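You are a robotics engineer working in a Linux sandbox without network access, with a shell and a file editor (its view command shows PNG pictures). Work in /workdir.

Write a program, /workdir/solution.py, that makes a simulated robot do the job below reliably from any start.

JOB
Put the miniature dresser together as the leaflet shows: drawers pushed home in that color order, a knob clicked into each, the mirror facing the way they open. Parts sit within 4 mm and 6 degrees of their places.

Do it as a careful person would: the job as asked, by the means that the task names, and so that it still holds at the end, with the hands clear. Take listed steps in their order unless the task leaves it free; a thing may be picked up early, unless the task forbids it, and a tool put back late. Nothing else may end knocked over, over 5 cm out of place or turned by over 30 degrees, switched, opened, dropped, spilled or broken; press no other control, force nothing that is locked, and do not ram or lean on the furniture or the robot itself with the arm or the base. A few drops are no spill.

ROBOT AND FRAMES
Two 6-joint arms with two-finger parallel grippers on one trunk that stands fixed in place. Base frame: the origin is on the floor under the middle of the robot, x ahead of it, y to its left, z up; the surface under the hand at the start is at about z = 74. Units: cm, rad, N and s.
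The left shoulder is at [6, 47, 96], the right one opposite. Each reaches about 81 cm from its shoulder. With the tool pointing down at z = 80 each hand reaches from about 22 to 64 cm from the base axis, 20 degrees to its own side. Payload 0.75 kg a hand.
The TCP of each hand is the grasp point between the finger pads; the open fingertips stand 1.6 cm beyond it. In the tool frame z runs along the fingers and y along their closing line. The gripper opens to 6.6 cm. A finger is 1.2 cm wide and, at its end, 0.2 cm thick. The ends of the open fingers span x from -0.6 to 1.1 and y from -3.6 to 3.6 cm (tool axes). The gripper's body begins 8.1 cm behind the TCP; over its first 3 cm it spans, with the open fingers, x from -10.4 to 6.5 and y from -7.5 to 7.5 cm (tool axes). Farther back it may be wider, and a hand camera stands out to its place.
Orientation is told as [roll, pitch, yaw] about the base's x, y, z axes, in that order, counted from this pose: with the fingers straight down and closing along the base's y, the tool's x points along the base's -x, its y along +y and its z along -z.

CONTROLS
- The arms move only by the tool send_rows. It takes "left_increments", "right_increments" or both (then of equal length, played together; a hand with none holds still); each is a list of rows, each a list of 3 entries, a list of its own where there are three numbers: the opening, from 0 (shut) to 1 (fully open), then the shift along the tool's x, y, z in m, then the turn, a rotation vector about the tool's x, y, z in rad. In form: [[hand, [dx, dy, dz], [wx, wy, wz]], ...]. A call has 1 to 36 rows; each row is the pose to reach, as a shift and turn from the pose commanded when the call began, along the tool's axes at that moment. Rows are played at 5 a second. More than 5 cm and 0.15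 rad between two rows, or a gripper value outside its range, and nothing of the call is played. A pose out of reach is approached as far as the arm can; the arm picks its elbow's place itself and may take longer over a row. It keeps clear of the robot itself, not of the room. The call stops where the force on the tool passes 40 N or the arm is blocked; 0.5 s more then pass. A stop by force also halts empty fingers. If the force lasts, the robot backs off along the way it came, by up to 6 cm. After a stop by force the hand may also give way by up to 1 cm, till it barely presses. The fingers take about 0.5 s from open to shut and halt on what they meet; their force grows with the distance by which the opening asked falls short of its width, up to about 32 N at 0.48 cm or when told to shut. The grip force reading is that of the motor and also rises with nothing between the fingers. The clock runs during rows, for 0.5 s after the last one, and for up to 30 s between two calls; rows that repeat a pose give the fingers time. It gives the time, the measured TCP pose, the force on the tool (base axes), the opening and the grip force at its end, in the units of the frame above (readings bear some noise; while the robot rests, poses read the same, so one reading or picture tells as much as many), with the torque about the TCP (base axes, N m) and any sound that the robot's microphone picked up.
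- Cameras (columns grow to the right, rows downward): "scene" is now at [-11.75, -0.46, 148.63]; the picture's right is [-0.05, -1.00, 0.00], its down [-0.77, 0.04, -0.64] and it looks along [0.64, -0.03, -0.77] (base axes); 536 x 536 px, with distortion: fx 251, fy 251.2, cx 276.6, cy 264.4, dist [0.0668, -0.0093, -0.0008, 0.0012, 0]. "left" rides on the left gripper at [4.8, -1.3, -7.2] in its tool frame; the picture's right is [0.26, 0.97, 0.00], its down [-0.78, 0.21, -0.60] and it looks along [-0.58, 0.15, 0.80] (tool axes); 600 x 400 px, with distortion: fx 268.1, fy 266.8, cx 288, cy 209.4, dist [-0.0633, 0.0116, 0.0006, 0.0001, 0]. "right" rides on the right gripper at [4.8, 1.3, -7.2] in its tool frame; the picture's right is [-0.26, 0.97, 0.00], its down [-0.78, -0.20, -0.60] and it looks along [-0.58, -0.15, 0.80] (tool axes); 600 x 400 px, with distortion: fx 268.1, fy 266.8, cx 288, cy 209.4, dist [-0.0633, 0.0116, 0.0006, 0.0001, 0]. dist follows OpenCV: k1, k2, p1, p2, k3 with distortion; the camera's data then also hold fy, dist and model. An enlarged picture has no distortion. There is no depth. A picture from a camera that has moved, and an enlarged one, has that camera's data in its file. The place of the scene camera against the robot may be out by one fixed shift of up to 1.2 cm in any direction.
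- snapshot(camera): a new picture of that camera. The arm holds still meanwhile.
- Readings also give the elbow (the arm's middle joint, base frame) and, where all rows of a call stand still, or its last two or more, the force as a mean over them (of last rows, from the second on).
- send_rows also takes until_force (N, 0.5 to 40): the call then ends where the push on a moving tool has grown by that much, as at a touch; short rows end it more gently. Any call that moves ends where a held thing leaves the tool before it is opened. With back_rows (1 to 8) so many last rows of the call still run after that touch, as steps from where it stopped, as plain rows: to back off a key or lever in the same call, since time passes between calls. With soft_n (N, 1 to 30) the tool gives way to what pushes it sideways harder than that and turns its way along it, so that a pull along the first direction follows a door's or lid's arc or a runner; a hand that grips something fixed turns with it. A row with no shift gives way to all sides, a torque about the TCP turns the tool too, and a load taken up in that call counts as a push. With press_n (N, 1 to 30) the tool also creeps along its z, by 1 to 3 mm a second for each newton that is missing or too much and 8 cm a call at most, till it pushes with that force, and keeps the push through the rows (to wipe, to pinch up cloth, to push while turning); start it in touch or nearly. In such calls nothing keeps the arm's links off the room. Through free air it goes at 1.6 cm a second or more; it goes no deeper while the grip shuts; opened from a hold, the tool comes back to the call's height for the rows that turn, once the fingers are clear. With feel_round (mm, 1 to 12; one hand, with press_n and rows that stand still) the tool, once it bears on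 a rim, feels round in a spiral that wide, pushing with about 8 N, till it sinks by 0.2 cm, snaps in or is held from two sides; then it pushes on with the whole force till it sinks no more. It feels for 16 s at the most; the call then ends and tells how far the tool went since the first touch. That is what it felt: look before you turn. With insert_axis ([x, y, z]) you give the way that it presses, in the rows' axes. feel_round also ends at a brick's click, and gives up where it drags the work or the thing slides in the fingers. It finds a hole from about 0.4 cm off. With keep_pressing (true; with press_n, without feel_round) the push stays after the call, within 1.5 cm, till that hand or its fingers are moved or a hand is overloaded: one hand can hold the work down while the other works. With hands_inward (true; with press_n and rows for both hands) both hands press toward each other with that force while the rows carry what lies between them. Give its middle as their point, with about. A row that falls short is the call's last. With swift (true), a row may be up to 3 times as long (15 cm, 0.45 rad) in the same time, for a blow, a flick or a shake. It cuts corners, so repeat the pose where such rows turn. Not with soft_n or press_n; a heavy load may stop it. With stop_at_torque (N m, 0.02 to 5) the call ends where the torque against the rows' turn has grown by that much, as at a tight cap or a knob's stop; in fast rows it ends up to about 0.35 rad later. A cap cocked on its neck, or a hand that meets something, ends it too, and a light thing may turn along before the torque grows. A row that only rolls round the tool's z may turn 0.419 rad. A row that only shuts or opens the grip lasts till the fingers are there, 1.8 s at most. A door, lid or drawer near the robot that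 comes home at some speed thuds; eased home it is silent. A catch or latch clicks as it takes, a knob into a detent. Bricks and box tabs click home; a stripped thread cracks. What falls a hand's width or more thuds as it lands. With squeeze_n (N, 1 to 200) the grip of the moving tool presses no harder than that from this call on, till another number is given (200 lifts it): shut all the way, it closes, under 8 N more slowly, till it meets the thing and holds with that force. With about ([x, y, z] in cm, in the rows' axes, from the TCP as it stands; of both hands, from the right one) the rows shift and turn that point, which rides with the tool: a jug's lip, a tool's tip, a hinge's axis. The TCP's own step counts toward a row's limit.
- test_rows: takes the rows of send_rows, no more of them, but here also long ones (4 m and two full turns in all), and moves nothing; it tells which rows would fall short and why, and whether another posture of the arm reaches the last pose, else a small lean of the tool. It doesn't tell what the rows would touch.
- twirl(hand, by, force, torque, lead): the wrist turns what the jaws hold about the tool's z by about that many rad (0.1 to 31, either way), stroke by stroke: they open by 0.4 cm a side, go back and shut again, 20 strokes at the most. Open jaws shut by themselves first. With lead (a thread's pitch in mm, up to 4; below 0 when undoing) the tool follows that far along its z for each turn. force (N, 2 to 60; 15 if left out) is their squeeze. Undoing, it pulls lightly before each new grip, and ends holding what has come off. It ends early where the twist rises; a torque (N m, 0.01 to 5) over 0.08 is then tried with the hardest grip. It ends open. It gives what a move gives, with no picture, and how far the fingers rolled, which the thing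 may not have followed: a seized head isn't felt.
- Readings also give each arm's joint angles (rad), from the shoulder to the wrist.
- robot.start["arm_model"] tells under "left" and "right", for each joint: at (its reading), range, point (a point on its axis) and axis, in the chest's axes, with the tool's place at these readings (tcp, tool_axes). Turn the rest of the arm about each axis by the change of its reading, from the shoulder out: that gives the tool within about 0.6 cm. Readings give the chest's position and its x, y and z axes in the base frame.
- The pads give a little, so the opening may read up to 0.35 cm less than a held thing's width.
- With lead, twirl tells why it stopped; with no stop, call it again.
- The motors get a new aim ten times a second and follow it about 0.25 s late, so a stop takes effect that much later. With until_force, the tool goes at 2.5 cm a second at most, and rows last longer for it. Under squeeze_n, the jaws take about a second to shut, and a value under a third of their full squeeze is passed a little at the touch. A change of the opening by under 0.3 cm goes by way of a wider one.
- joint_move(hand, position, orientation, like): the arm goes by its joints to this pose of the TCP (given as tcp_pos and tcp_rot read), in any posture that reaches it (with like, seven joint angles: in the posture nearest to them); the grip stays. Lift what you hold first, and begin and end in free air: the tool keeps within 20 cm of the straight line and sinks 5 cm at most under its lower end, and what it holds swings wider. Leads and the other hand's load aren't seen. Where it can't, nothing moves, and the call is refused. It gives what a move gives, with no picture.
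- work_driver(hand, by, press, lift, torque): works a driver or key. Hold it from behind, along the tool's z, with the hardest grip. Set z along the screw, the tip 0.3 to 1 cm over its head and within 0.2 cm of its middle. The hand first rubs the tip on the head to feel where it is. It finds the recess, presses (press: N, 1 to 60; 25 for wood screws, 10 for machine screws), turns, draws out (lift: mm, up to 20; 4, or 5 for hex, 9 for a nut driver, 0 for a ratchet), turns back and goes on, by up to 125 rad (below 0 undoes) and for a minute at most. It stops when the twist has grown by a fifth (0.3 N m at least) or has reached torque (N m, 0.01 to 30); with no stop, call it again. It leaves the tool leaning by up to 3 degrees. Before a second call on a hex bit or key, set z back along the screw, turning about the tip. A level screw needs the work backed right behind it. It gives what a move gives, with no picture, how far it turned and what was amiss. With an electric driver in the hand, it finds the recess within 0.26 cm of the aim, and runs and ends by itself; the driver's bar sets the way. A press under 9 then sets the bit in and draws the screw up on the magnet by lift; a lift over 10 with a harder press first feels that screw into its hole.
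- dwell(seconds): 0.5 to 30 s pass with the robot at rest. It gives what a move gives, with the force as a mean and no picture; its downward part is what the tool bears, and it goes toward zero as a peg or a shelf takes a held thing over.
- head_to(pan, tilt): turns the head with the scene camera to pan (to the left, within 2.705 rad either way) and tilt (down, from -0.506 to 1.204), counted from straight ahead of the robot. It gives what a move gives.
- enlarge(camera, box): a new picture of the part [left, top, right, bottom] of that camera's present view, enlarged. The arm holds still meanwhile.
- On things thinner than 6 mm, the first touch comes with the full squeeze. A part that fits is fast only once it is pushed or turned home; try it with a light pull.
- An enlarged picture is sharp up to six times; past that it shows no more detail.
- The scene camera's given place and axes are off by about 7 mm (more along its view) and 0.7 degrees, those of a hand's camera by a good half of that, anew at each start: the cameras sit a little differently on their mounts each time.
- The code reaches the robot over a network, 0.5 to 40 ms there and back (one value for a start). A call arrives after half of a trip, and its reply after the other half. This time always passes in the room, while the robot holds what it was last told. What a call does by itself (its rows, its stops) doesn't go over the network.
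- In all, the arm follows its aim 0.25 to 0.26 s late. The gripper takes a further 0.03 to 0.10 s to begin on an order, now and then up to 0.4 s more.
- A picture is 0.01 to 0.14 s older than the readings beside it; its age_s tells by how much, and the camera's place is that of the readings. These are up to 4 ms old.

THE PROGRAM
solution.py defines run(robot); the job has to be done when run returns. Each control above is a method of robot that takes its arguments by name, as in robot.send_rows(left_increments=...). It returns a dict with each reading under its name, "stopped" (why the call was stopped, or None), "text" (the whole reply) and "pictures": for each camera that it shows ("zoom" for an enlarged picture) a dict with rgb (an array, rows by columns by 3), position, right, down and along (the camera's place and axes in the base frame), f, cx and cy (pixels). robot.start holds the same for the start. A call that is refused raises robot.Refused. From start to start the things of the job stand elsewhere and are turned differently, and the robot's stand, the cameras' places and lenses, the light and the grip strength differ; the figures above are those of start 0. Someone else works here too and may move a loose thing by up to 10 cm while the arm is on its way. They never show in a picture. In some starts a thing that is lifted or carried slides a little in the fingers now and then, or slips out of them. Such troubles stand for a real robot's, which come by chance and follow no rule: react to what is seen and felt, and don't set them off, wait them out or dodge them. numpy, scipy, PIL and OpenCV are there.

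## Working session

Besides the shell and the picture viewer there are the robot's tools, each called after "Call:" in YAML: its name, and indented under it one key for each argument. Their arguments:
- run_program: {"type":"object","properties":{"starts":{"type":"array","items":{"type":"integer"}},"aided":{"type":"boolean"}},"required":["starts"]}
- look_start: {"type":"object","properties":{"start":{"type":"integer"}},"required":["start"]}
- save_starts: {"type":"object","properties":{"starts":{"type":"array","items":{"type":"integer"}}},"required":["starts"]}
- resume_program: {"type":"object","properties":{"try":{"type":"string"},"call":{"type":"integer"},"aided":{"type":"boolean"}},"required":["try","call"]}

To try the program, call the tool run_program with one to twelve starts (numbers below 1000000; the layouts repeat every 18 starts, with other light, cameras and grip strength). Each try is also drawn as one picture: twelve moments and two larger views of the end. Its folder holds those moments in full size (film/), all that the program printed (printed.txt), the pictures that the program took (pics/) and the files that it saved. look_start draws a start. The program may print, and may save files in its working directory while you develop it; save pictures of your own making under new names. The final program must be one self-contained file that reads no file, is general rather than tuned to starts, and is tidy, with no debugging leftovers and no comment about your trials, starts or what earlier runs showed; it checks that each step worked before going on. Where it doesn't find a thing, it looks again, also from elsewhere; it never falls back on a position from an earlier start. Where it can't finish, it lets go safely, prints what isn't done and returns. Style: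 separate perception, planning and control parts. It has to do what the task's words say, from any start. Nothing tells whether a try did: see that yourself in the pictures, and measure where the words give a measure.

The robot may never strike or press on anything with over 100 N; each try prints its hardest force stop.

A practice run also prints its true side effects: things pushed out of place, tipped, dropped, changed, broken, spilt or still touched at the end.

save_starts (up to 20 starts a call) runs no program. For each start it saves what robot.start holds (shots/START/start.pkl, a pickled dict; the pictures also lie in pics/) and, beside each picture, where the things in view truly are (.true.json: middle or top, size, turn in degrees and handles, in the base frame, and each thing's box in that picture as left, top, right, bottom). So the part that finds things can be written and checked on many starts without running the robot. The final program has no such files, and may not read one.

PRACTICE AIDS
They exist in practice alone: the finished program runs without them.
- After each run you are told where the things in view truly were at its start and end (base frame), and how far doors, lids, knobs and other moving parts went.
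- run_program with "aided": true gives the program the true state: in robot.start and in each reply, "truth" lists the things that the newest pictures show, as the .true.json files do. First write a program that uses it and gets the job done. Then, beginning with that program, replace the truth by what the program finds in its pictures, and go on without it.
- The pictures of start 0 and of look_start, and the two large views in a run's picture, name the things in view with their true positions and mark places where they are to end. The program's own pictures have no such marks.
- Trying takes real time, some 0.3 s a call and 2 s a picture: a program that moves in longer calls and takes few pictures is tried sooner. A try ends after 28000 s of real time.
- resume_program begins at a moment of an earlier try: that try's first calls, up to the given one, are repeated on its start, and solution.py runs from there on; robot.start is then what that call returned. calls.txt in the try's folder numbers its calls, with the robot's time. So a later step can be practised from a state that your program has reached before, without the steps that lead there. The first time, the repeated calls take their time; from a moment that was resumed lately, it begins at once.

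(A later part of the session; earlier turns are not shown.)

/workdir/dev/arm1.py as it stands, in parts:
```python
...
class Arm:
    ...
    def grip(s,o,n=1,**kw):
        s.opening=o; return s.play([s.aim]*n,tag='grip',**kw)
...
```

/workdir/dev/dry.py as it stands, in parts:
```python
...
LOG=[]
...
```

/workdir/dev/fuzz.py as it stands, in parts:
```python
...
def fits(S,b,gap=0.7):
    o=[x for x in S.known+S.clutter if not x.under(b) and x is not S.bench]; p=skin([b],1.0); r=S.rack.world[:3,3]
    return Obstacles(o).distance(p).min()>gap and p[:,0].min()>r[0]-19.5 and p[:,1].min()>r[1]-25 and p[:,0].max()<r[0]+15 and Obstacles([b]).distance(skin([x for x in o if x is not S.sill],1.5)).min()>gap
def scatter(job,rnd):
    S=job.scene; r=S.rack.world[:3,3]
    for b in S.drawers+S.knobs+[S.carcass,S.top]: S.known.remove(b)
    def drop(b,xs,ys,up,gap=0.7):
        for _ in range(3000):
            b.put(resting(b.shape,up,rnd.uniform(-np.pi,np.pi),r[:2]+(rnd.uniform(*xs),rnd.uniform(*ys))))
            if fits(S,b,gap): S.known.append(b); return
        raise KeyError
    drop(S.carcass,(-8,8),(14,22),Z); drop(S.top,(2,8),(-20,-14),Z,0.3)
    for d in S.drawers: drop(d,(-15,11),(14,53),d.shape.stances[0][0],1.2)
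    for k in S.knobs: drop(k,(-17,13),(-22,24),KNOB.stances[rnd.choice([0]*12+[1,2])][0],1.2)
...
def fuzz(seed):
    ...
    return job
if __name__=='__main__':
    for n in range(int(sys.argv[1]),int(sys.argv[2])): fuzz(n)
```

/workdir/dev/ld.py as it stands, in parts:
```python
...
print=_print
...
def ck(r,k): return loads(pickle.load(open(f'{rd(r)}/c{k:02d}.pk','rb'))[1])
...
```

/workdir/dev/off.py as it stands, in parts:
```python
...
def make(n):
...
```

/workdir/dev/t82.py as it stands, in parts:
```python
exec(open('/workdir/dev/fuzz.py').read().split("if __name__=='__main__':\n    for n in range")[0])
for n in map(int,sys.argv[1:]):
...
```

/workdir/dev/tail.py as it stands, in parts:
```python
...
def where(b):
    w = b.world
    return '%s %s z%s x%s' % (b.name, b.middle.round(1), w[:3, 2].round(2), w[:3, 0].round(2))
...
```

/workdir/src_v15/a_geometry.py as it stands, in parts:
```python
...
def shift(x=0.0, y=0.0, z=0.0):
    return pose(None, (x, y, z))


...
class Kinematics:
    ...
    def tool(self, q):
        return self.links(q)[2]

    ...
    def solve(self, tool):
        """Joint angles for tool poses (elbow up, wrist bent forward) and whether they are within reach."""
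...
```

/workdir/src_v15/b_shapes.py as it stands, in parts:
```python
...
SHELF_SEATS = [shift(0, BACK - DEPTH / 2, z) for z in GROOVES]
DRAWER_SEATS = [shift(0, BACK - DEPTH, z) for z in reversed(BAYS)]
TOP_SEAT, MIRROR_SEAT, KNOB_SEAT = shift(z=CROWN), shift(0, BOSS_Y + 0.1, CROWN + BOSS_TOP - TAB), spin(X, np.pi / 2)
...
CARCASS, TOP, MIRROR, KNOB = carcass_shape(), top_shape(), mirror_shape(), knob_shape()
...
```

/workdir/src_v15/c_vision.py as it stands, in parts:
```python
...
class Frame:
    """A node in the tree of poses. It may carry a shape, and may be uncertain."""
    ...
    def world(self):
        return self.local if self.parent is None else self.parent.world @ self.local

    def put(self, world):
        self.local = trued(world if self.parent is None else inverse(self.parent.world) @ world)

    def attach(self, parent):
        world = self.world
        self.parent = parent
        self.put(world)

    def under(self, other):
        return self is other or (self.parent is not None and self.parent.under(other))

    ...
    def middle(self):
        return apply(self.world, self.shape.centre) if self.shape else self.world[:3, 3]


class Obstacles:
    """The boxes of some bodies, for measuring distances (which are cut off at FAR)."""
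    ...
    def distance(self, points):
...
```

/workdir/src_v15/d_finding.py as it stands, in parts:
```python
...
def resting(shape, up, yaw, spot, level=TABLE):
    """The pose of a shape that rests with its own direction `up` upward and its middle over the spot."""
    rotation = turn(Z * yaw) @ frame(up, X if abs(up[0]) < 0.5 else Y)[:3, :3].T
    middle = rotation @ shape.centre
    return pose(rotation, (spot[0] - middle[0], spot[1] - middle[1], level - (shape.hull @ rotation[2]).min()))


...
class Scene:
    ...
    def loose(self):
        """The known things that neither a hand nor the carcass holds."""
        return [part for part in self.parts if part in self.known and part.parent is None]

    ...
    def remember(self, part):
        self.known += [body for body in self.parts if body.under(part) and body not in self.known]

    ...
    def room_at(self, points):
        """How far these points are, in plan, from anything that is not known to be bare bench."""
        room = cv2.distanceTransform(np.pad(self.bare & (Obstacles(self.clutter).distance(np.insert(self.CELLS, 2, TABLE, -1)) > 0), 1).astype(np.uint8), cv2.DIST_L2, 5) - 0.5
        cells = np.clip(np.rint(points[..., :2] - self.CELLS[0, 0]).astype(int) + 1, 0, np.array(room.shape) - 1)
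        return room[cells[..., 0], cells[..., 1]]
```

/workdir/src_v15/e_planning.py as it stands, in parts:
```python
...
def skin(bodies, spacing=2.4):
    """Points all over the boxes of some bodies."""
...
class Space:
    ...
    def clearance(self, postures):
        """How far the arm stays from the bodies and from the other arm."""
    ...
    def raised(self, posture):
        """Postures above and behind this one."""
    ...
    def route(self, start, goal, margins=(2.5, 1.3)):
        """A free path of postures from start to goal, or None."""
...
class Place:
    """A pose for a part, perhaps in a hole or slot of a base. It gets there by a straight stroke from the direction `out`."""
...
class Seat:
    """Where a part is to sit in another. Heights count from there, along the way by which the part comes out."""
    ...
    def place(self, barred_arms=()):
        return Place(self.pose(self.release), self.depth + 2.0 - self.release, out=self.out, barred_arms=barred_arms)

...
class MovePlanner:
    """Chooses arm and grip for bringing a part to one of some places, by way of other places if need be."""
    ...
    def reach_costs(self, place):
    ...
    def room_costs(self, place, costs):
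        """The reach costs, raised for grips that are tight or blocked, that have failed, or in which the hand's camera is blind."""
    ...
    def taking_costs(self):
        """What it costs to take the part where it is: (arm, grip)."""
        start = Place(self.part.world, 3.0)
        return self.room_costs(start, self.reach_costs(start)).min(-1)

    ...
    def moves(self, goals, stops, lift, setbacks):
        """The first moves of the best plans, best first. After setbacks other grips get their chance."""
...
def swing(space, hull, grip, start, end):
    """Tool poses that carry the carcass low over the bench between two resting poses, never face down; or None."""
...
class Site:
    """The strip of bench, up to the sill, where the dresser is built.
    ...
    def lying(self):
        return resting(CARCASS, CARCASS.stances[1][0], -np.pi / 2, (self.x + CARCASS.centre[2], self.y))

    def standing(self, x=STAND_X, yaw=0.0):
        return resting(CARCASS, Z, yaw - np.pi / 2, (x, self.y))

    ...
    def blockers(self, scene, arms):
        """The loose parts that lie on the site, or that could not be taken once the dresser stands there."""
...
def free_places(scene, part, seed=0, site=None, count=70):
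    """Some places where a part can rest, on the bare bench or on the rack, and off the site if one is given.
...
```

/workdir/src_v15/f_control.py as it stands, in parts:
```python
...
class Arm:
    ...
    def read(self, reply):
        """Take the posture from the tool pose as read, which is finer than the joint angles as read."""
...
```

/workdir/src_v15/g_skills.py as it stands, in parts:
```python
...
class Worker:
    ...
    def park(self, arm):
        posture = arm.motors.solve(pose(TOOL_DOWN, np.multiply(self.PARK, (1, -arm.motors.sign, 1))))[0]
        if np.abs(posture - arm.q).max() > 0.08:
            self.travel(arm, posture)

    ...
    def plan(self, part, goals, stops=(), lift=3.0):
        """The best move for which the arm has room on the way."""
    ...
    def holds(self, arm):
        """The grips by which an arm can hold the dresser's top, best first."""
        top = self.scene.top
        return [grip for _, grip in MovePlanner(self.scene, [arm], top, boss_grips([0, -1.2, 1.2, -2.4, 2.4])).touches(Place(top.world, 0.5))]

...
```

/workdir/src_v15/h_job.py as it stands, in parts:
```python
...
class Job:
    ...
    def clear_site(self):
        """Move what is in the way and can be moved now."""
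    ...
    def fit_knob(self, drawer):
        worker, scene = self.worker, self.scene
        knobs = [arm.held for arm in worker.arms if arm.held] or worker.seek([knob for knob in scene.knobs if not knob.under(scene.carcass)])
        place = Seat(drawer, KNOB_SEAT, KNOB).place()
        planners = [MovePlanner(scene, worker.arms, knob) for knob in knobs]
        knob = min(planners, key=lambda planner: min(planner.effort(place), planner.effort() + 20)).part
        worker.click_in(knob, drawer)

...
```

```bash
cd /workdir && export OMP_NUM_THREADS=1 && cat > dev/t121.py <<'EOF'
exec(open('/workdir/dev/ld.py').read())
job=ck('032_start79',19); W=job.worker; S=job.scene
k=[k for k in S.knobs if not k.under(S.carcass)][0]; print(where(k), [where(c) for c in S.clutter])
print('holds',[len(W.holds(a)) for a in W.arms])
P=MovePlanner(S,W.arms,k); c=P.taking_costs(); 
for a in (0,1): print(a,[(i,round(c[a,i],1),P.grips[i].width, P.grips[i].tool[:3,2].round(1)) for i in np.flatnonzero(np.isfinite(c[a]))])
st=Place(k.world,3.0); rc=P.reach_costs(st); print('reach',np.isfinite(rc.min(-1)).sum(1))
stops=W.stops(k); print(len(stops))
goal=Seat(S.drawers[0],KNOB_SEAT,KNOB).place()
t=time.time(); n=0
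for m in itertools.islice(P.moves([goal],stops,3.0,0),5): print(m.arm.side,m.last,m.end[:3,3],m.end[:3,2],time.time()-t)
EOF
python dev/t121.py; sed -n 228,246p runs/032_start79/trace.txt | cut -c1-200
```

```text
knob [ 27.6 -24.2  75.4] z[ 0.  0. -1.] x[1.   0.02 0.  ] ['clutter [36.  41.  77.8] z[0. 0. 1.] x[1. 0. 0.]', 'clutter [49.5 48.  77.8] z[0. 0. 1.] x[1. 0. 0.]']
holds [38, 39]
0 []
1 [(np.int64(30), np.float64(1.8), 1.7, array([ 0. , -0.5,  0.9])), (np.int64(31), np.float64(1.8), 1.7, array([ 0. , -0.5,  0.9])), (np.int64(44), np.float64(1.8), 1.7, array([0. , 0.5, 0.9])), (np.int64(45), np.float64(1.8), 1.7, array([0. , 0.5, 0.9]))]
reach [ 0 16]
74
   #347 look l 0.82/429 0.86/706 hand 0.08 0.3 | green q0.91 0.12 0.4 | carcass q0.80 0.01 0.2  5.2s 
   #352 look l 0.81/426 0.86/656 hand 0.04 0.3 | green q0.96 0.24 0.8 | carcass q0.82 0.02 0.2  7.4s 
   #358 front []
   #358 survey missing [] moved [] 9.4s
== 12 fit the teal drawer  #358 t=636 real=1291
   plan teal left last=True from [23. 27. 79.] along [-0.    0.71 -0.71] to [39. -5. 87.] along [ 0.71 -0.01 -0.71] cam [-0.71  0.   -0.71] 1.9s
   #360 look l 0.80/215 hand 0.10 0.2 | teal q0.83 0.00 0.1  2.9s 
   #361 REACH ["row 4 (row 4: the arm would meet the robot's body; short by 1.5 cm and 0.0 rad)"]
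fit the teal drawer: it found no way there; nothing moved
== 12 fit the teal drawer  #361 t=644 real=1304 c50
   #369 front []
   #369 survey missing [] moved [] 8.2s
   plan teal left last=True from [23. 27. 79.] along [-0.    0.71 -0.71] to [39. -5. 86.] along [ 0.71 -0.01 -0.71] cam [ 0.71 -0.    0.71] 1.9s
   #371 look l 0.81/142 hand 0.03 0.2 | teal q0.73 0.08 0.4  2.7s 
   #372 REACH ["row 4 (row 4: the arm would meet the robot's body; short by 1.4 cm and 0.0 rad)"]
fit the teal drawer: it found no way there; nothing moved
== 12 fit the teal drawer  #372 t=660 real=1332 c51
   #380 front []
   #380 survey missing [] moved [] 8.6s
```

```bash
cd /workdir && export OMP_NUM_THREADS=1 && cat >> dev/t121.py <<'EOF'
G=np.isfinite(c[1]); gc=P.room_costs(goal,P.reach_costs(goal)).min(-1); print('goal grips',np.isfinite(gc).sum(1))
big=free_places(S,k,0,None,600); print(len(big))
n=0
for i,p in enumerate(big):
    rc=P.reach_costs(p); r=np.isfinite(rc[1][G]).any()
    if r:
        cc=P.room_costs(p,rc).min(-1); print(i,p.world[:3,3].round(0),p.world[:3,2].round(1),'room',np.isfinite(cc[1][G]).any(),'next',np.isfinite(cc+gc).sum(1)); n+=1
    if n>25: break
print('bare', S.room_at(S.CELLS[::2,::2]).round(0).astype(int)[3:22,5:55])
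EOF
python dev/t121.py 2>&1 | tail -60
```

```text
knob [ 27.6 -24.2  75.4] z[ 0.  0. -1.] x[1.   0.02 0.  ] ['clutter [36.  41.  77.8] z[0. 0. 1.] x[1. 0. 0.]', 'clutter [49.5 48.  77.8] z[0. 0. 1.] x[1. 0. 0.]']
holds [38, 39]
0 []
1 [(np.int64(30), np.float64(1.8), 1.7, array([ 0. , -0.5,  0.9])), (np.int64(31), np.float64(1.8), 1.7, array([ 0. , -0.5,  0.9])), (np.int64(44), np.float64(1.8), 1.7, array([0. , 0.5, 0.9])), (np.int64(45), np.float64(1.8), 1.7, array([0. , 0.5, 0.9]))]
reach [ 0 16]
74
goal grips [30 28]
600
0 [ 25. -23.  75.] [-0.5 -0.9  0. ] room False next [0 0]
2 [ 27. -23.  75.] [-0.5 -0.9  0. ] room False next [0 0]
4 [ 25. -18.  75.] [-0.9  0.5  0. ] room False next [0 0]
6 [ 27. -10.  75.] [-0.5  0.9  0. ] room False next [2 0]
10 [ 25. -20.  75.] [-1.  0.  0.] room False next [0 0]
13 [31. -2. 75.] [-0.5  0.9  0. ] room False next [2 2]
19 [21. -6. 75.] [-0.5  0.9  0. ] room False next [0 0]
20 [ 26. -16.  75.] [0. 1. 0.] room False next [12  8]
21 [ 27. -25.  75.] [0.5 0.9 0. ] room False next [0 0]
23 [23. -4. 75.] [-1.  0.  0.] room False next [0 0]
25 [ 29. -10.  75.] [-1.  0.  0.] room False next [2 0]
27 [ 25. -20.  75.] [-0.5  0.9  0. ] room False next [0 0]
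29 [ 25. -25.  75.] [-0.5 -0.9  0. ] room False next [0 0]
31 [22. -4. 75.] [0. 1. 0.] room False next [2 0]
36 [ 28. -24.  75.] [-1.  0.  0.] room False next [0 0]
37 [ 24. -16.  75.] [0.5 0.9 0. ] room False next [8 6]
38 [29.  0. 75.] [-0.9  0.5  0. ] room False next [2 0]
41 [ 25. -24.  75.] [-1.  0.  0.] room False next [0 0]
43 [ 25. -35.  75.] [-0.9 -0.5  0. ] room False next [0 0]
44 [28.  8. 75.] [0.5 0.9 0. ] room False next [12  0]
45 [29. -4. 75.] [-0.9  0.5  0. ] room False next [2 0]
46 [26. -8. 75.] [0. 1. 0.] room False next [12  4]
48 [27. -6. 75.] [-0.5  0.9  0. ] room False next [2 0]
60 [31. -0. 75.] [-0.5  0.9  0. ] room False next [2 2]
61 [ 46. -40.  75.] [0.9 0.5 0. ] room False next [0 0]
62 [29.  6. 75.] [-0.5  0.9  0. ] room False next [2 0]
bare [[ 0  0  0  0  0  0  0  0  0  0  0  0  0  0  0  0  0  0  0  0  0  2  2  2  2  2  2  2  2  0  0  0  0  0  0  0  0  0  0  0  0  0  0  0  0  0  0  0  0  0]
 [ 0  0  0  0  0  0  0  0  0  0  0  0  0  0  0  0  0  0  0  0  0  2  4  4  4  4  4  4  2  0  0  0  0  0  0  0  0  0  0  0  0  0  0  0  0  0  0  0  0  0]
 [ 0  0  0  0  0  2  2  2  2  2  2  2  2  2  2  2  2  2  2  2  2  3  5  6  6  6  6  5  3  2  2  2  2  2  2  2  2  2  2  2  2  2  2  2  2  2  2  2  0  0]
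 [ 0  0  0  0  0  2  4  4  4  4  4  4  4  4  4  4  4  4  4  4  4  4  6  7  8  8  7  6  4  4  4  4  4  4  4  4  4  4  4  4  4  4  4  4  4  4  4  3  1  0]
 [ 0  0  0  0  0  2  2  2  2  2  2  2  3  4  5  6  6  5  5  4  5  6  7  9 10 10  9  7  6  6  6  6  6  6  6  6  6  6  6  6  6  6  6  6  6  6  5  4  2  0]
 [ 0  0  0  0  0  2  0  0  0  0  0  0  2  2  3  4  5  4  3  2  3  4  6  8 10 11 10  9  8  8  8  8  8  8  8  8  8  8  8  7  6  4  4  4  4  4  3  2  2  0]
 [ 0  0  0  0  0  2  0  0  0  0  0  0  0  0  2  4  5  3  1  0  2  4  6  8 10 12 12 10 10 10 10 10 10 10 10 10 10 10  9  7  5  3  2  2  2  2  2  0  1  1]
 [ 0  0  0  0  0  2  0  0  0  0  0  0  0  0  2  4  4  2  0  0  2  4  6  7  9 11 13 12 12 12 12 12 12 12 12 12 12 10  8  6  4  2  0  0  0  0  0  0  0  1]
 [ 0  0  0  0  0  2  0  0  0  0  0  2  2  2  3  4  4  2  0  0  2  3  5  7  9 11 13 14 14 14 14 14 14 14 14 14 12 10  8  6  4  2  0  0  0  0  0  0  0  2]
 [ 0  0  0  0  0  2  0  0  0  0  0  2  4  4  5  6  5  3  1  0  0  2  4  6  8 10 12 14 16 16 16 16 16 16 16 14 12 10  8  6  4  2  0  0  0  0  0  0  0  2]
 [ 0  0  0  0  0  2  0  0  0  0  2  3  4  4  4  4  4  4  2  2  2  3  5  7  9 11 13 15 17 18 18 18 18 18 16 14 12 10  8  6  4  2  0  0  0  0  0  0  0  2]
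 [ 0  0  0  0  1  3  2  2  2  2  3  4  2  2  2  2  2  2  2  4  4  4  6  7  9 11 13 15 17 18 18 18 18 18 17 15 13 11  9  7  5  3  1  0  0  0  0  0  0  2]
 [ 0  0  0  0  2  4  4  4  4  4  5  4  2  0  0  0  0  0  2  4  6  6  7  9 10 12 14 16 16 16 16 16 16 16 16 15 13 11  9  7  5  4  3  2  2  2  2  2  2  2]
 [ 0  0  0  0  2  4  6  6  6  6  6  4  2  2  2  2  2  2  2  4  4  5  7  8 10 12 14 14 14 14 14 14 14 14 14 14 13 11 10  8  6  5  5  3  1  0  0  0  0  0]
 [ 0  0  0  0  2  4  6  8  8  8  6  4  2  2  2  2  2  2  2  2  2  4  6  8 10 12 12 12 12 12 12 12 12 12 12 12 12 12 11  9  8  6  4  2  0  0  0  0  0  0]
 [ 0  0  0  0  2  4  6  8 10  8  6  4  2  0  0  0  0  0  0  0  2  4  6  8 10 10 10 10 10 10 10 10 10 10 10 10 10 10 10 10  8  6  4  2  0  0  0  0  0  0]
 [ 0  0  0  0  2  4  5  7  8  7  6  4  2  2  2  2  2  2  2  2  2  4  6  8  8  8  8  8  8  8  8  8  8  8  8  8  8  8  8  8  8  6  4  2  0  0  0  0  0  0]
 [ 0  0  0  0  1  3  5  6  6  6  5  3  2  2  2  2  2  2  2  2  2  4  6  6  6  6  6  6  6  6  6  6  6  6  6  6  6  6  6  6  6  6  4  2  0  0  0  0  0  0]
 [ 0  0  0  0  0  2  4  4  4  4  4  2  0  0  0  0  0  0  0  0  2  4  4  4  4  4  4  4  4  4  4  4  4  4  4  4  4  4  4  4  4  4  4  3  1  0  0  0  0  0]]
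```

```bash
cd /workdir && export OMP_NUM_THREADS=1 && cat > dev/t122.py <<'EOF'
exec(open('/workdir/dev/ld.py').read())
def rep(W,k,drop=()):
    S=W.scene; P=MovePlanner(S,W.arms,k); P.others=[b for b in P.others if not any(b.under(d) for d in drop)]; c=P.taking_costs()
    for a in (0,1): print('  arm',a,[(round(float(c[a,i]),1),P.grips[i].width,(k.world@P.grips[i].tool)[:3,2].round(1)) for i in np.flatnonzero(np.isfinite(c[a]))][:8])
job=ck('032_start78',9); W=job.worker; S=job.scene
for k in S.loose(): print(where(k))
print('sill',S.sill.world[:3,3],'site',job.site.x,job.site.y)
k=max(S.knobs,key=lambda k:k.middle[0]); rep(W,k); rep(W,k,[S.carcass])
j2=ck('032_start78',52); S.carcass.put(j2.scene.carcass.world); print(where(S.carcass)); rep(W,k)
t=time.time()
try: m=W.plan(k,W.stops(k,job.site),W.stops(k)); print(m.end[:3,3])
except NoPlan as e: print(e)
print(time.time()-t)
job=ck('032_start70',52); W=job.worker; S=job.scene
for k in S.loose(): print(where(k))
print('sill',S.sill.world[:3,3],'site',job.site.x,job.site.y)
k=S.drawers[0]; rep(W,k); rep(W,k,[S.carcass])
EOF
python dev/t122.py 2>&1 | tail -60
```

```text
cream [28.4 14.2 78.5] z[ 0.01 -1.   -0.  ] x[-1.   -0.01 -0.  ]
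green [32.  22.7 78.5] z[0.56 0.83 0.  ] x[ 0.83 -0.56  0.  ]
teal [44.8 17.4 78.5] z[ 0.23  0.97 -0.  ] x[ 0.97 -0.23 -0.  ]
blue [50.8 29.8 78.5] z[ 0.42  0.91 -0.01] x[ 0.91 -0.42 -0.  ]
carcass [45.6  0.  85.7] z[0. 0. 1.] x[ 0.01 -1.    0.  ]
top [ 48.5 -36.3  75.2] z[ 0. -0.  1.] x[-1.    0.09  0.  ]
holder [ 34.3 -34.1  74.6] z[-0.  0.  1.] x[ 1.   -0.02  0.  ]
mirror [ 33.6 -19.6  78.3] z[-0. -0.  1.] x[-0.01 -1.   -0.  ]
knob [ 28.8 -18.3  75.4] z[-0.  0.  1.] x[ 1. -0.  0.]
knob [ 29.  -29.6  75.4] z[-0.  0.  1.] x[ 1.   -0.01  0.  ]
knob [ 27.  -41.1  75.4] z[-0. -0.  1.] x[1.   0.01 0.  ]
knob [54.9 -7.1 74.8] z[ 0.06  1.   -0.  ] x[-0.  0.  1.]
sill [ 57.09 -19.73  74.  ] site 20.0 0.0
  arm 0 []
  arm 1 []
  arm 0 []
  arm 1 []
carcass [31.6  0.3 79.1] z[ 1.   -0.05 -0.02] x[-0.05 -1.    0.  ]
  arm 0 []
  arm 1 []
no way to move the knob
5.861952066421509
cream [51.6  6.1 78.5] z[-0.87  0.49 -0.  ] x[0.49 0.87 0.  ]
green [46.4 26.  78.5] z[-0.15  0.99 -0.  ] x[0.99 0.15 0.  ]
teal [33.5 14.2 78.5] z[ 0.02  1.   -0.  ] x[ 1.   -0.02  0.  ]
blue [29.5 26.8 78.5] z[ 0.98  0.2  -0.01] x[ 0.2  -0.98 -0.  ]
carcass [31.5  2.5 79. ] z[ 1.    0.02 -0.02] x[ 0.02 -1.    0.  ]
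top [ 45.6 -39.3  75.2] z[-0.  0.  1.] x[-1.    0.05 -0.  ]
holder [ 34.3 -33.5  74.6] z[-0.  0.  1.] x[ 1.   -0.01  0.  ]
mirror [ 33.4 -19.   78.3] z[-0. -0.  1.] x[-0. -1. -0.]
knob [ 26.5 -35.5  75.4] z[-0.  0.  1.] x[ 1. -0.  0.]
knob [ 26.8 -39.7  75.4] z[-0. -0.  1.] x[1. 0. 0.]
knob [ 29.6 -26.   75.4] z[-0.  0.  1.] x[1. 0. 0.]
knob [ 26.6 -12.3  75.4] z[-0.  0.  1.] x[ 1. -0.  0.]
sill [ 56.88 -19.05  74.  ] site 20.0 0.0
  arm 0 [(6.8, 3.8, array([ 0.1, -0. , -1. ]))]
  arm 1 [(6.3, 3.8, array([ 0.3,  0.4, -0.9])), (7.2, 4.0, array([ 0.2,  0.4, -0.9])), (1.3, 4.0, array([ 0.3,  0.6, -0.7])), (1.6, 4.0, array([ 0.3,  0.6, -0.7]))]
  arm 0 [(6.8, 3.8, array([ 0.1, -0. , -1. ])), (2.1, 0.4, array([ 0.6, -0.3, -0.7])), (2.9, 0.4, array([ 0.7, -0.4, -0.6]))]
  arm 1 [(6.2, 3.8, array([ 0.3,  0.4, -0.9])), (7.2, 4.0, array([ 0.2,  0.4, -0.9])), (1.1, 4.0, array([ 0.3,  0.6, -0.7])), (1.0, 4.0, array([ 0.3,  0.6, -0.7]))]
```

```bash
cd /workdir && export OMP_NUM_THREADS=1 && cat > dev/t123.py <<'EOF'
exec(open('/workdir/dev/ld.py').read())
job=ck('032_start70',52); W=job.worker; S=job.scene
k=S.drawers[0]; t=time.time()
print('blockers',[b.name for b in job.site.blockers(S,W.arms)],time.time()-t)
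goals=W.stops(k,job.site); stops=W.stops(k); print(len(goals),len(stops),time.time()-t)
for m in itertools.islice(MovePlanner(S,W.arms,k).moves(goals,stops,3.0,1),5):
    arm=m.arm; tool=m.start@m.grip.tool; t=time.time()
    space=W.space(arm,m.grip.width,k,tool); ends=arm.model.solve(np.array([shift(z=3)@tool,m.place.lift@m.end@m.grip.tool]))[0]
    way=space.route(*ends)
    print(arm.side,m.last,m.grip.width,tool[:3,2],m.end[:3,3],'ends',space.clearance(ends),way is not None,'%.1fs'%(time.time()-t))
    print('   raised',[(space.clearance(q[None]).round(1)[0],arm.model.tool(q)[:3,3].round(0)) for q in space.raised(ends[0])])
print([where(c) for c in S.clutter])
t=time.time()
goals=[Place(job.site.standing(job.site.STAND_X + x, yaw), 2.0, abs(x) + 6 * abs(yaw)) for x in (0, -1, 1) for yaw in (0, -0.17, 0.17)]
for m in itertools.islice(MovePlanner(S,W.arms,S.carcass).moves(goals,[],2.0,1),2):
    arm=m.arm; tool=m.start@m.grip.tool; t=time.time()
    space=W.space(arm,m.grip.width,S.carcass,tool,[S.bench]); print('swing',swing(space,CARCASS.hull,m.grip,m.start,m.end) is not None,time.time()-t)
EOF
python dev/t123.py 2>&1 | tail -60
```

```text
blockers ['cream'] 1.0031821727752686
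0 70 1.7461140155792236
['clutter [37.  40.5 77.8] z[0. 0. 1.] x[1. 0. 0.]', 'clutter [48.5 47.5 77.8] z[0. 0. 1.] x[1. 0. 0.]']
swing False 3.6434824466705322
swing False 4.061378717422485
```

```bash
cd /workdir && export OMP_NUM_THREADS=1 && cat dev/off.py | head -50; grep -h "not where it was" runs/03[012]*/printed.txt | sort | uniq -c; grep -c "left the tool\|slipped" runs/03[012]*/printed.txt | grep -v ":0"
```

```text
# offline planning on true layouts
exec(open('/workdir/dev/ld.py').read())
import copy
def truth_of(s):
    L=[t for f in sorted(glob.glob(f'/workdir/shots/{s}/pics/*.true.json')) for t in json.load(open(f))['things']]
    p=f'/workdir/runs/006_start{s}/survey.pkl'; out=[]
    if os.path.exists(p):
        t=pickle.load(open(p,'rb'))['truth']; L+=t if isinstance(t,list) else t['things']
    for t in L:
        if not any(u['name']==t['name'] and np.linalg.norm(np.array(u['centre'])-t['centre'])<1 for u in out): out.append(t)
    return out
class Fake:
    def __init__(s,n): s.start=pickle.load(open(f'/workdir/shots/{n}/start.pkl','rb'))
def park(W):
    for a in W.arms:
        a.q=a.motors.solve(pose(TOOL_DOWN,np.multiply(W.PARK,(1,-a.motors.sign,1))))[0]; a.aim=a.q.copy(); a.place_frames()
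def make(n):
    job=Job(Fake(n)); S=job.scene; park(job.worker); knobs=iter(S.knobs)
    for t in truth_of(n):
        nm=t['name']; c=np.array(t['centre']); R=turn(Z*np.radians(t.get('yaw',0)))
        b=None
        if 'miniature' in nm:
            b=S.carcass
            if t['tilt']>45: R=R@turn(-X*np.radians(t['tilt']))
        elif 'dresser top' in nm: b=S.top
        elif 'drawer' in nm: b=[d for d in S.drawers if d.name in nm][0]; R=R@turn(-X*np.pi/2)
        elif 'copper knob' in nm:
            b=next(knobs)
            if t['tilt']>170: R=R@turn(X*np.pi)
            elif t['tilt']>20: R=resting(KNOB,KNOB.stances[2][0],np.radians(t['yaw']),c)[:3,:3]
        elif 'mirror' in nm:
            b=S.mirror; S.rack.put(shift(c[0]+8.88,c[1],74)); S.holder.put(shift(c[0]+1.03,c[1]-14.5,74)); S.sill.put(shift(c[0]+8.88+14.6,c[1],74)); S.bench.put(shift(c[0]+8.88-20.5,0,74))
            for s,x in zip(S.shelves,RACK_SLOTS[1:]): s.put(S.rack.world@shift(x,0,.2+DEPTH/2)@spin(Z,-np.pi/2)@spin(X,-np.pi/2))
            S.known+=[S.rack,S.holder,S.sill,*S.shelves]
        if b: b.put(pose(R,c-R@b.shape.centre)); S.known.append(b)
    r=S.rack.world[:3,3]; C=S.CELLS
    S.bare=(C[...,0]>r[0]-19.8)&(C[...,0]<r[0]+15)&(C[...,1]>r[1]-25)&(Obstacles([S.rack,S.holder]).distance(np.insert(C,2,74.5,-1))>.8)
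    S.clutter=[Frame(shift(r[0]+x,r[1]+y,74),None,Shape('clutter',[block((0,a),(0,b),(0,7.5),UNKNOWN)])) for x,y,a,b in ((-10,53,8,25),(1,57,11,22))]
    return job
      1 fit the blue drawer's knob: the knob is not where it was thought to be
      1 fit the cream drawer's knob: the knob is not where it was thought to be
      5 fit the cream drawer: the cream is not where it was thought to be
      4 fit the teal drawer's knob: the carcass is not where it was thought to be
      1 fit the teal drawer's knob: the knob is not where it was thought to be
      2 fit the top: the top is not where it was thought to be
      5 lay the carcass down: the knob is not where it was thought to be
      1 stand the carcass up: the knob is not where it was thought to be
runs/030_start55/printed.txt:1
runs/031_start75/printed.txt:1
runs/032_start70/printed.txt:1
runs/032_start78/printed.txt:1
```

```bash
cd /workdir && for d in runs/032*; do echo $d; grep -B3 -A8 "not where it was\|cannot reach" $d/trace.txt | grep "plan\|found\|not where\|cannot\|FAIL\|guide\|seen" | cut -c1-170; done
```

```text
runs/032_start49
runs/032_start56
runs/032_start64
   plan knob right last=True from [46. -9. 77.] along [ 0.59 -0.25 -0.77] to [ 43. -38.  77.] along [-0.24  0.59 -0.77] cam [-0.29  0.71  0.64] 10.7s
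   #96 look r FAIL hand 0.00 0.0 | knob q0.00 0.00 0.0  2.6s 
lay the carcass down: the knob is not where it was thought to be
   #103 found knob [43.3 -0.4 75.4] z[-0.  0. -1.] x[ 1.   -0.01 -0.  ]
   plan knob right last=True from [43. -0. 76.] along [ 0.71 -0.01 -0.71] to [ 32. -26.  76.] along [ 0.    0.71 -0.71] cam [-0.    0.71  0.71] 16.5s
runs/032_start70
runs/032_start71
   plan top right last=False from [ 54. -28.  77.] along [-0. -0. -1.] to [ 50. -17.  78.] along [ 0.  0. -1.] cam [0. 1. 0.] 1.7s
   #248 look r FAIL hand 0.00 0.0 | top q0.00 0.00 0.0  3.4s 
fit the top: the top is not where it was thought to be
   #254 found top [ 53.3 -32.4  75.2] z[-0. -0.  1.] x[ 1.   -0.01  0.  ]
   plan top right last=False from [ 53. -31.  77.] along [ 0.17 -0.   -0.98] to [ 52. -31.  77.] along [-0.   -0.17 -0.98] cam [-0.   -0.98  0.17] 0.2s
runs/032_start75
   plan knob right last=True from [ 38. -11.  77.] along [ 0.12 -0.12 -0.98] to [ 44. -41.  78.] along [-0.12  0.12 -0.98] cam [ 0.7  -0.69 -0.17] 9.2s
   #72 look r FAIL hand 0.00 0.0 | knob q0.00 0.00 0.0  5.2s 
lay the carcass down: the knob is not where it was thought to be
   #79 found knob [34.4 -8.6 74.8] z[-0.82  0.58  0.  ] x[ 0. -0.  1.]
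   plan knob right last=True from [33. -8. 76.] along [ 0.52 -0.37 -0.77] to [ 45. -42.  77.] along [-0.3   0.71 -0.64] cam [-0.25  0.59  0.77] 4.0s
runs/032_start76
   plan knob right last=True from [30. 10. 77.] along [ 0.35  0.35 -0.87] to [ 37. -26.  78.] along [-0.35  0.36 -0.87] cam [ 0.61 -0.62 -0.5 ] 7.0s
   #64 look r FAIL hand 0.00 0.0 | knob q0.00 0.00 0.0  4.4s 
lay the carcass down: the knob is not where it was thought to be
   #71 found knob [37.7 10.3 75.4] z[ 0. -0. -1.] x[ 1. -0.  0.]
   plan knob left last=True from [37. 10. 76.] along [ 0.5   0.5  -0.71] to [ 26. -11.  76.] along [-0.   -0.71 -0.71] cam [-0.   -0.71  0.71] 8.8s
runs/032_start78
   plan knob right last=True from [ 54. -12.  77.] along [ 0.64  0.   -0.77] to [ 37. -32.  78.] along [-0.23  0.6  -0.77] cam [ 0.28 -0.71 -0.64] 19.4s
   #218 look r FAIL hand 0.00 0.0 | knob q0.00 0.00 0.0  8.0s 
stand the carcass up: the knob is not where it was thought to be
   #225 found knob [54.9 -7.1 74.8] z[ 0.06  1.   -0.  ] x[-0.  0.  1.]
   plan carcass right last=True from [30. -5. 82.] along [-0.27  0.01 -0.96] to [42. -6. 85.] along [ 0.97  0.   -0.26] cam [0.26 0.   0.97] 1.9s
runs/032_start79
runs/032_start80
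   plan knob right last=True from [35. -1. 77.] along [ 0.32  0.13 -0.94] to [ 37. -32.  78.] along [-0.24  0.24 -0.94] cam [ 0.66 -0.67 -0.34] 7.6s
   #57 look r FAIL hand 0.00 0.0 | knob q0.00 0.00 0.0  2.8s 
lay the carcass down: the knob is not where it was thought to be
   #63 found knob [27.3  3.4 75.4] z[-0.  0. -1.] x[ 1. -0. -0.]
   plan knob right last=False from [28.  3. 76.] along [-0.27  0.65 -0.71] to [29.  6. 76.] along [-0.35  0.61 -0.71] cam [-0.35  0.61  0.71] 10.6s
runs/032_start81
runs/032_start83
        seen [-4.94  0.18 13.81  1.36 39.59  0.95]
fit the cream drawer: the left arm cannot reach a pose
   plan cream left last=True from [ 26.  41. 110.] along [ 0.04  0.01 -1.  ] to [37.  3. 94.] along [ 0.34 -0.93 -0.11] cam [-0.94 -0.35  0.06] 0.3s
        seen [ 0.04  0.36 11.84  1.59 -0.22  0.36]
   #311 guide [ 0.1   0.24 10.27 -0.04 -0.39  0.02] [-6.0, 6.0, 2.9] w3.66
```

```bash
cd /workdir && export OMP_NUM_THREADS=1 && cat > dev/kf.py <<'EOF'
# knob fuzz: a knob anywhere in any stance; can it be brought to a drawer of the finished dresser / off the site?
exec(open('/workdir/dev/fuzz.py').read().split("def scatter")[0])
SITES={0:(21,-1),1:(21,-3),2:(21,-6),3:(26,-7),4:(21,2),5:(21,2),6:(21,-1),7:(21,-1),8:(21,-3),9:(21,-3),10:(26,2),11:(26,2),12:(26,2),13:(26,7),14:(21,7),15:(26,2),16:(21,-1),17:(26,2)}
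def case(seed,stance=None):
    rnd=np.random.default_rng(seed); n=int(rnd.integers(18)); job=make(n); job.robot.Refused=KeyError; S=job.scene; W=job.worker; LOG.clear(); t=time.time()
    job.site=Site(*SITES[n]); W.eyes.camera=Frame(shift(-11,0,148))
    ks=[k for k in S.knobs if k in S.known]; k=ks[rnd.integers(len(ks))]; w=k.world; st=rnd.choice([0,1,1,2,3]) if stance is None else stance
    for _ in range(500):
        a=rnd.uniform(0,6.3); k.put(resting(KNOB,KNOB.stances[st][0],rnd.uniform(0,6.3),w[:2,3]+rnd.uniform(4,10)*np.array([np.cos(a),np.sin(a)]))@shift(z=0))
        if fits(S,k,0.8): break
    k.put(shift(z=-0.04)@k.world); here=k.middle.round(0); ax=k.world[:3,2].round(1)
    S.carcass.put(job.site.lying()); S.top.attach(None)
    for d in S.drawers: S.known.remove(d)
    for s,l in zip(S.shelves,SHELF_SEATS): s.parent,s.local=S.carcass,l
    for o in ks:
        if o is not k: S.known.remove(o)
    if Obstacles([S.carcass]).distance(skin([k])).min()<4: S.known=[b for b in S.known if not b.under(S.carcass)]
    job.clear_site(); LOG.append('|')
    S.carcass.put(job.site.standing()); S.top.parent,S.top.local=S.carcass,TOP_SEAT
    for d,l in zip(S.drawers,DRAWER_SEATS): d.parent,d.local=S.carcass,l
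    S.remember(S.carcass); res='BAD'
    for W.setbacks in range(4):
        try: job.fit_knob(S.drawers[rnd.integers(4)]); res='ok'; break
        except Setback as e: LOG.append('<%s>'%str(e)[:18]); [W.park(a) for a in W.arms]
    print(seed,res,'L',n,'st',st,here,ax,'rack',S.rack.middle[:2].round(0),' '.join(LOG),'%.0fs'%(time.time()-t),flush=True)
    return job
if __name__=='__main__':
    for s in eval(sys.argv[1]): case(s)
EOF
(timeout 500 python dev/kf.py "range(0,40)" > /tmp/k1.txt 2>&1 &) ; timeout 500 python dev/kf.py "range(40,80)" > /tmp/k2.txt 2>&1; cat /tmp/k1.txt /tmp/k2.txt | grep -c ok;  cat /tmp/k1.txt /tmp/k2.txt | grep "BAD\|<\|Error" | cut -c1-200
```

```text
31
0 BAD L 15 st 1 [ 30. -16.  75.] [ 0.  0. -1.] rack [ 48. -14.] | <no way to move the> <no way to move the> <no way to move the> <no way to move the> 27s
6 BAD L 8 st 1 [32.  8. 75.] [ 0.  0. -1.] rack [ 43. -19.] | <no way to move the> <no way to move the> <no way to move the> <no way to move the> 32s
8 BAD L 12 st 1 [ 31. -23.  75.] [ 0.  0. -1.] rack [ 48. -14.] | <no way to move the> <no way to move the> <no way to move the> <no way to move the> 19s
10 BAD L 13 st 1 [ 50. -32.  75.] [ 0.  0. -1.] rack [48. -9.] | <no way to move the> <no way to move the> <no way to move the> <no way to move the> 23s
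12 BAD L 11 st 3 [61. -3. 75.] [ 0.9 -0.5  0.2] rack [ 48. -14.] | <no way to move the> <no way to move the> <no way to move the> <no way to move the> 12s
18 BAD L 16 st 1 [ 26. -30.  75.] [ 0.  0. -1.] rack [ 43. -19.] | <no way to move the> <no way to move the> <no way to move the> <no way to move the> 24s
19 BAD L 10 st 1 [ 33. -42.  75.] [ 0.  0. -1.] rack [ 48. -24.] | <no way to move the> <no way to move the> <no way to move the> <no way to move the> 18s
20 BAD L 16 st 1 [ 27. -31.  75.] [ 0.  0. -1.] rack [ 43. -19.] | <no way to move the> <no way to move the> <no way to move the> <no way to move the> 25s
21 BAD L 5 st 1 [25. -1. 75.] [ 0.  0. -1.] rack [ 43. -14.] | <no way to move the> <no way to move the> <no way to move the> <no way to move the> 48s
23 BAD L 0 st 1 [ 26. -40.  75.] [ 0.  0. -1.] rack [ 43. -19.] | <no way to move the> <no way to move the> <no way to move the> <no way to move the> 25s
26 BAD L 15 st 1 [ 33. -24.  75.] [ 0.  0. -1.] rack [ 48. -14.] | <no way to move the> <no way to move the> <no way to move the> <no way to move the> 20s
27 BAD L 0 st 1 [ 29. -39.  75.] [ 0.  0. -1.] rack [ 43. -19.] | <no way to move the> <no way to move the> <no way to move the> <no way to move the> 26s
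28 BAD L 11 st 1 [ 34. -15.  75.] [ 0.  0. -1.] rack [ 48. -14.] | <no way to move the> <no way to move the> <no way to move the> <no way to move the> 28s
29 BAD L 16 st 1 [ 26. -26.  75.] [ 0.  0. -1.] rack [ 43. -19.] | <no way to move the> <no way to move the> <no way to move the> <no way to move the> 25s
43 BAD L 9 st 1 [ 26. -23.  75.] [ 0.  0. -1.] rack [ 43. -19.] | <no way to move the> <no way to move the> <no way to move the> <no way to move the> 21s
46 BAD L 9 st 1 [ 47. -27.  75.] [ 0.  0. -1.] rack [ 43. -19.] | <no way to move the> <no way to move the> <no way to move the> <no way to move the> 26s
47 BAD L 1 st 1 [27.  1. 75.] [ 0.  0. -1.] rack [ 43. -19.] | <no way to move the> <no way to move the> <no way to move the> <no way to move the> 49s
48 BAD L 2 st 1 [ 30. -17.  75.] [ 0.  0. -1.] rack [ 43. -29.] | <no way to move the> <no way to move the> <no way to move the> <no way to move the> 29s
52 BAD L 17 st 1 [ 30. -16.  75.] [ 0.  0. -1.] rack [ 48. -14.] | <no way to move the> <no way to move the> <no way to move the> <no way to move the> 25s
54 BAD L 5 st 1 [ 26. -35.  75.] [ 0.  0. -1.] rack [ 43. -14.] | <no way to move the> <no way to move the> <no way to move the> <no way to move the> 30s
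56 BAD L 6 st 1 [55. -5. 75.] [ 0.  0. -1.] rack [ 43. -19.] | <no way to move the> <no way to move the> <no way to move the> <no way to move the> 14s
58 BAD L 9 st 1 [29. 12. 75.] [ 0.  0. -1.] rack [ 43. -19.] | <no way to move the> <no way to move the> <no way to move the> <no way to move the> 27s
60 BAD L 3 st 1 [ 32. -45.  75.] [ 0.  0. -1.] rack [ 48. -24.] | <no way to move the> <no way to move the> <no way to move the> <no way to move the> 25s
62 BAD L 8 st 1 [41. -7. 75.] [ 0.  0. -1.] rack [ 43. -19.] | <no way to move the> <no way to move the> <no way to move the> <no way to move the> 33s
64 BAD L 9 st 3 [ 48. -27.  75.] [0.9 0.2 0.2] rack [ 43. -19.] | <no way to move the> <no way to move the> <no way to move the> <no way to move the> 12s
65 BAD L 3 st 1 [ 35. -25.  75.] [ 0.  0. -1.] rack [ 48. -24.] | <no way to move the> <no way to move the> <no way to move the> <no way to move the> 23s
66 BAD L 16 st 1 [33. -9. 75.] [ 0.  0. -1.] rack [ 43. -19.] | <no way to move the> <no way to move the> <no way to move the> <no way to move the> 48s
```

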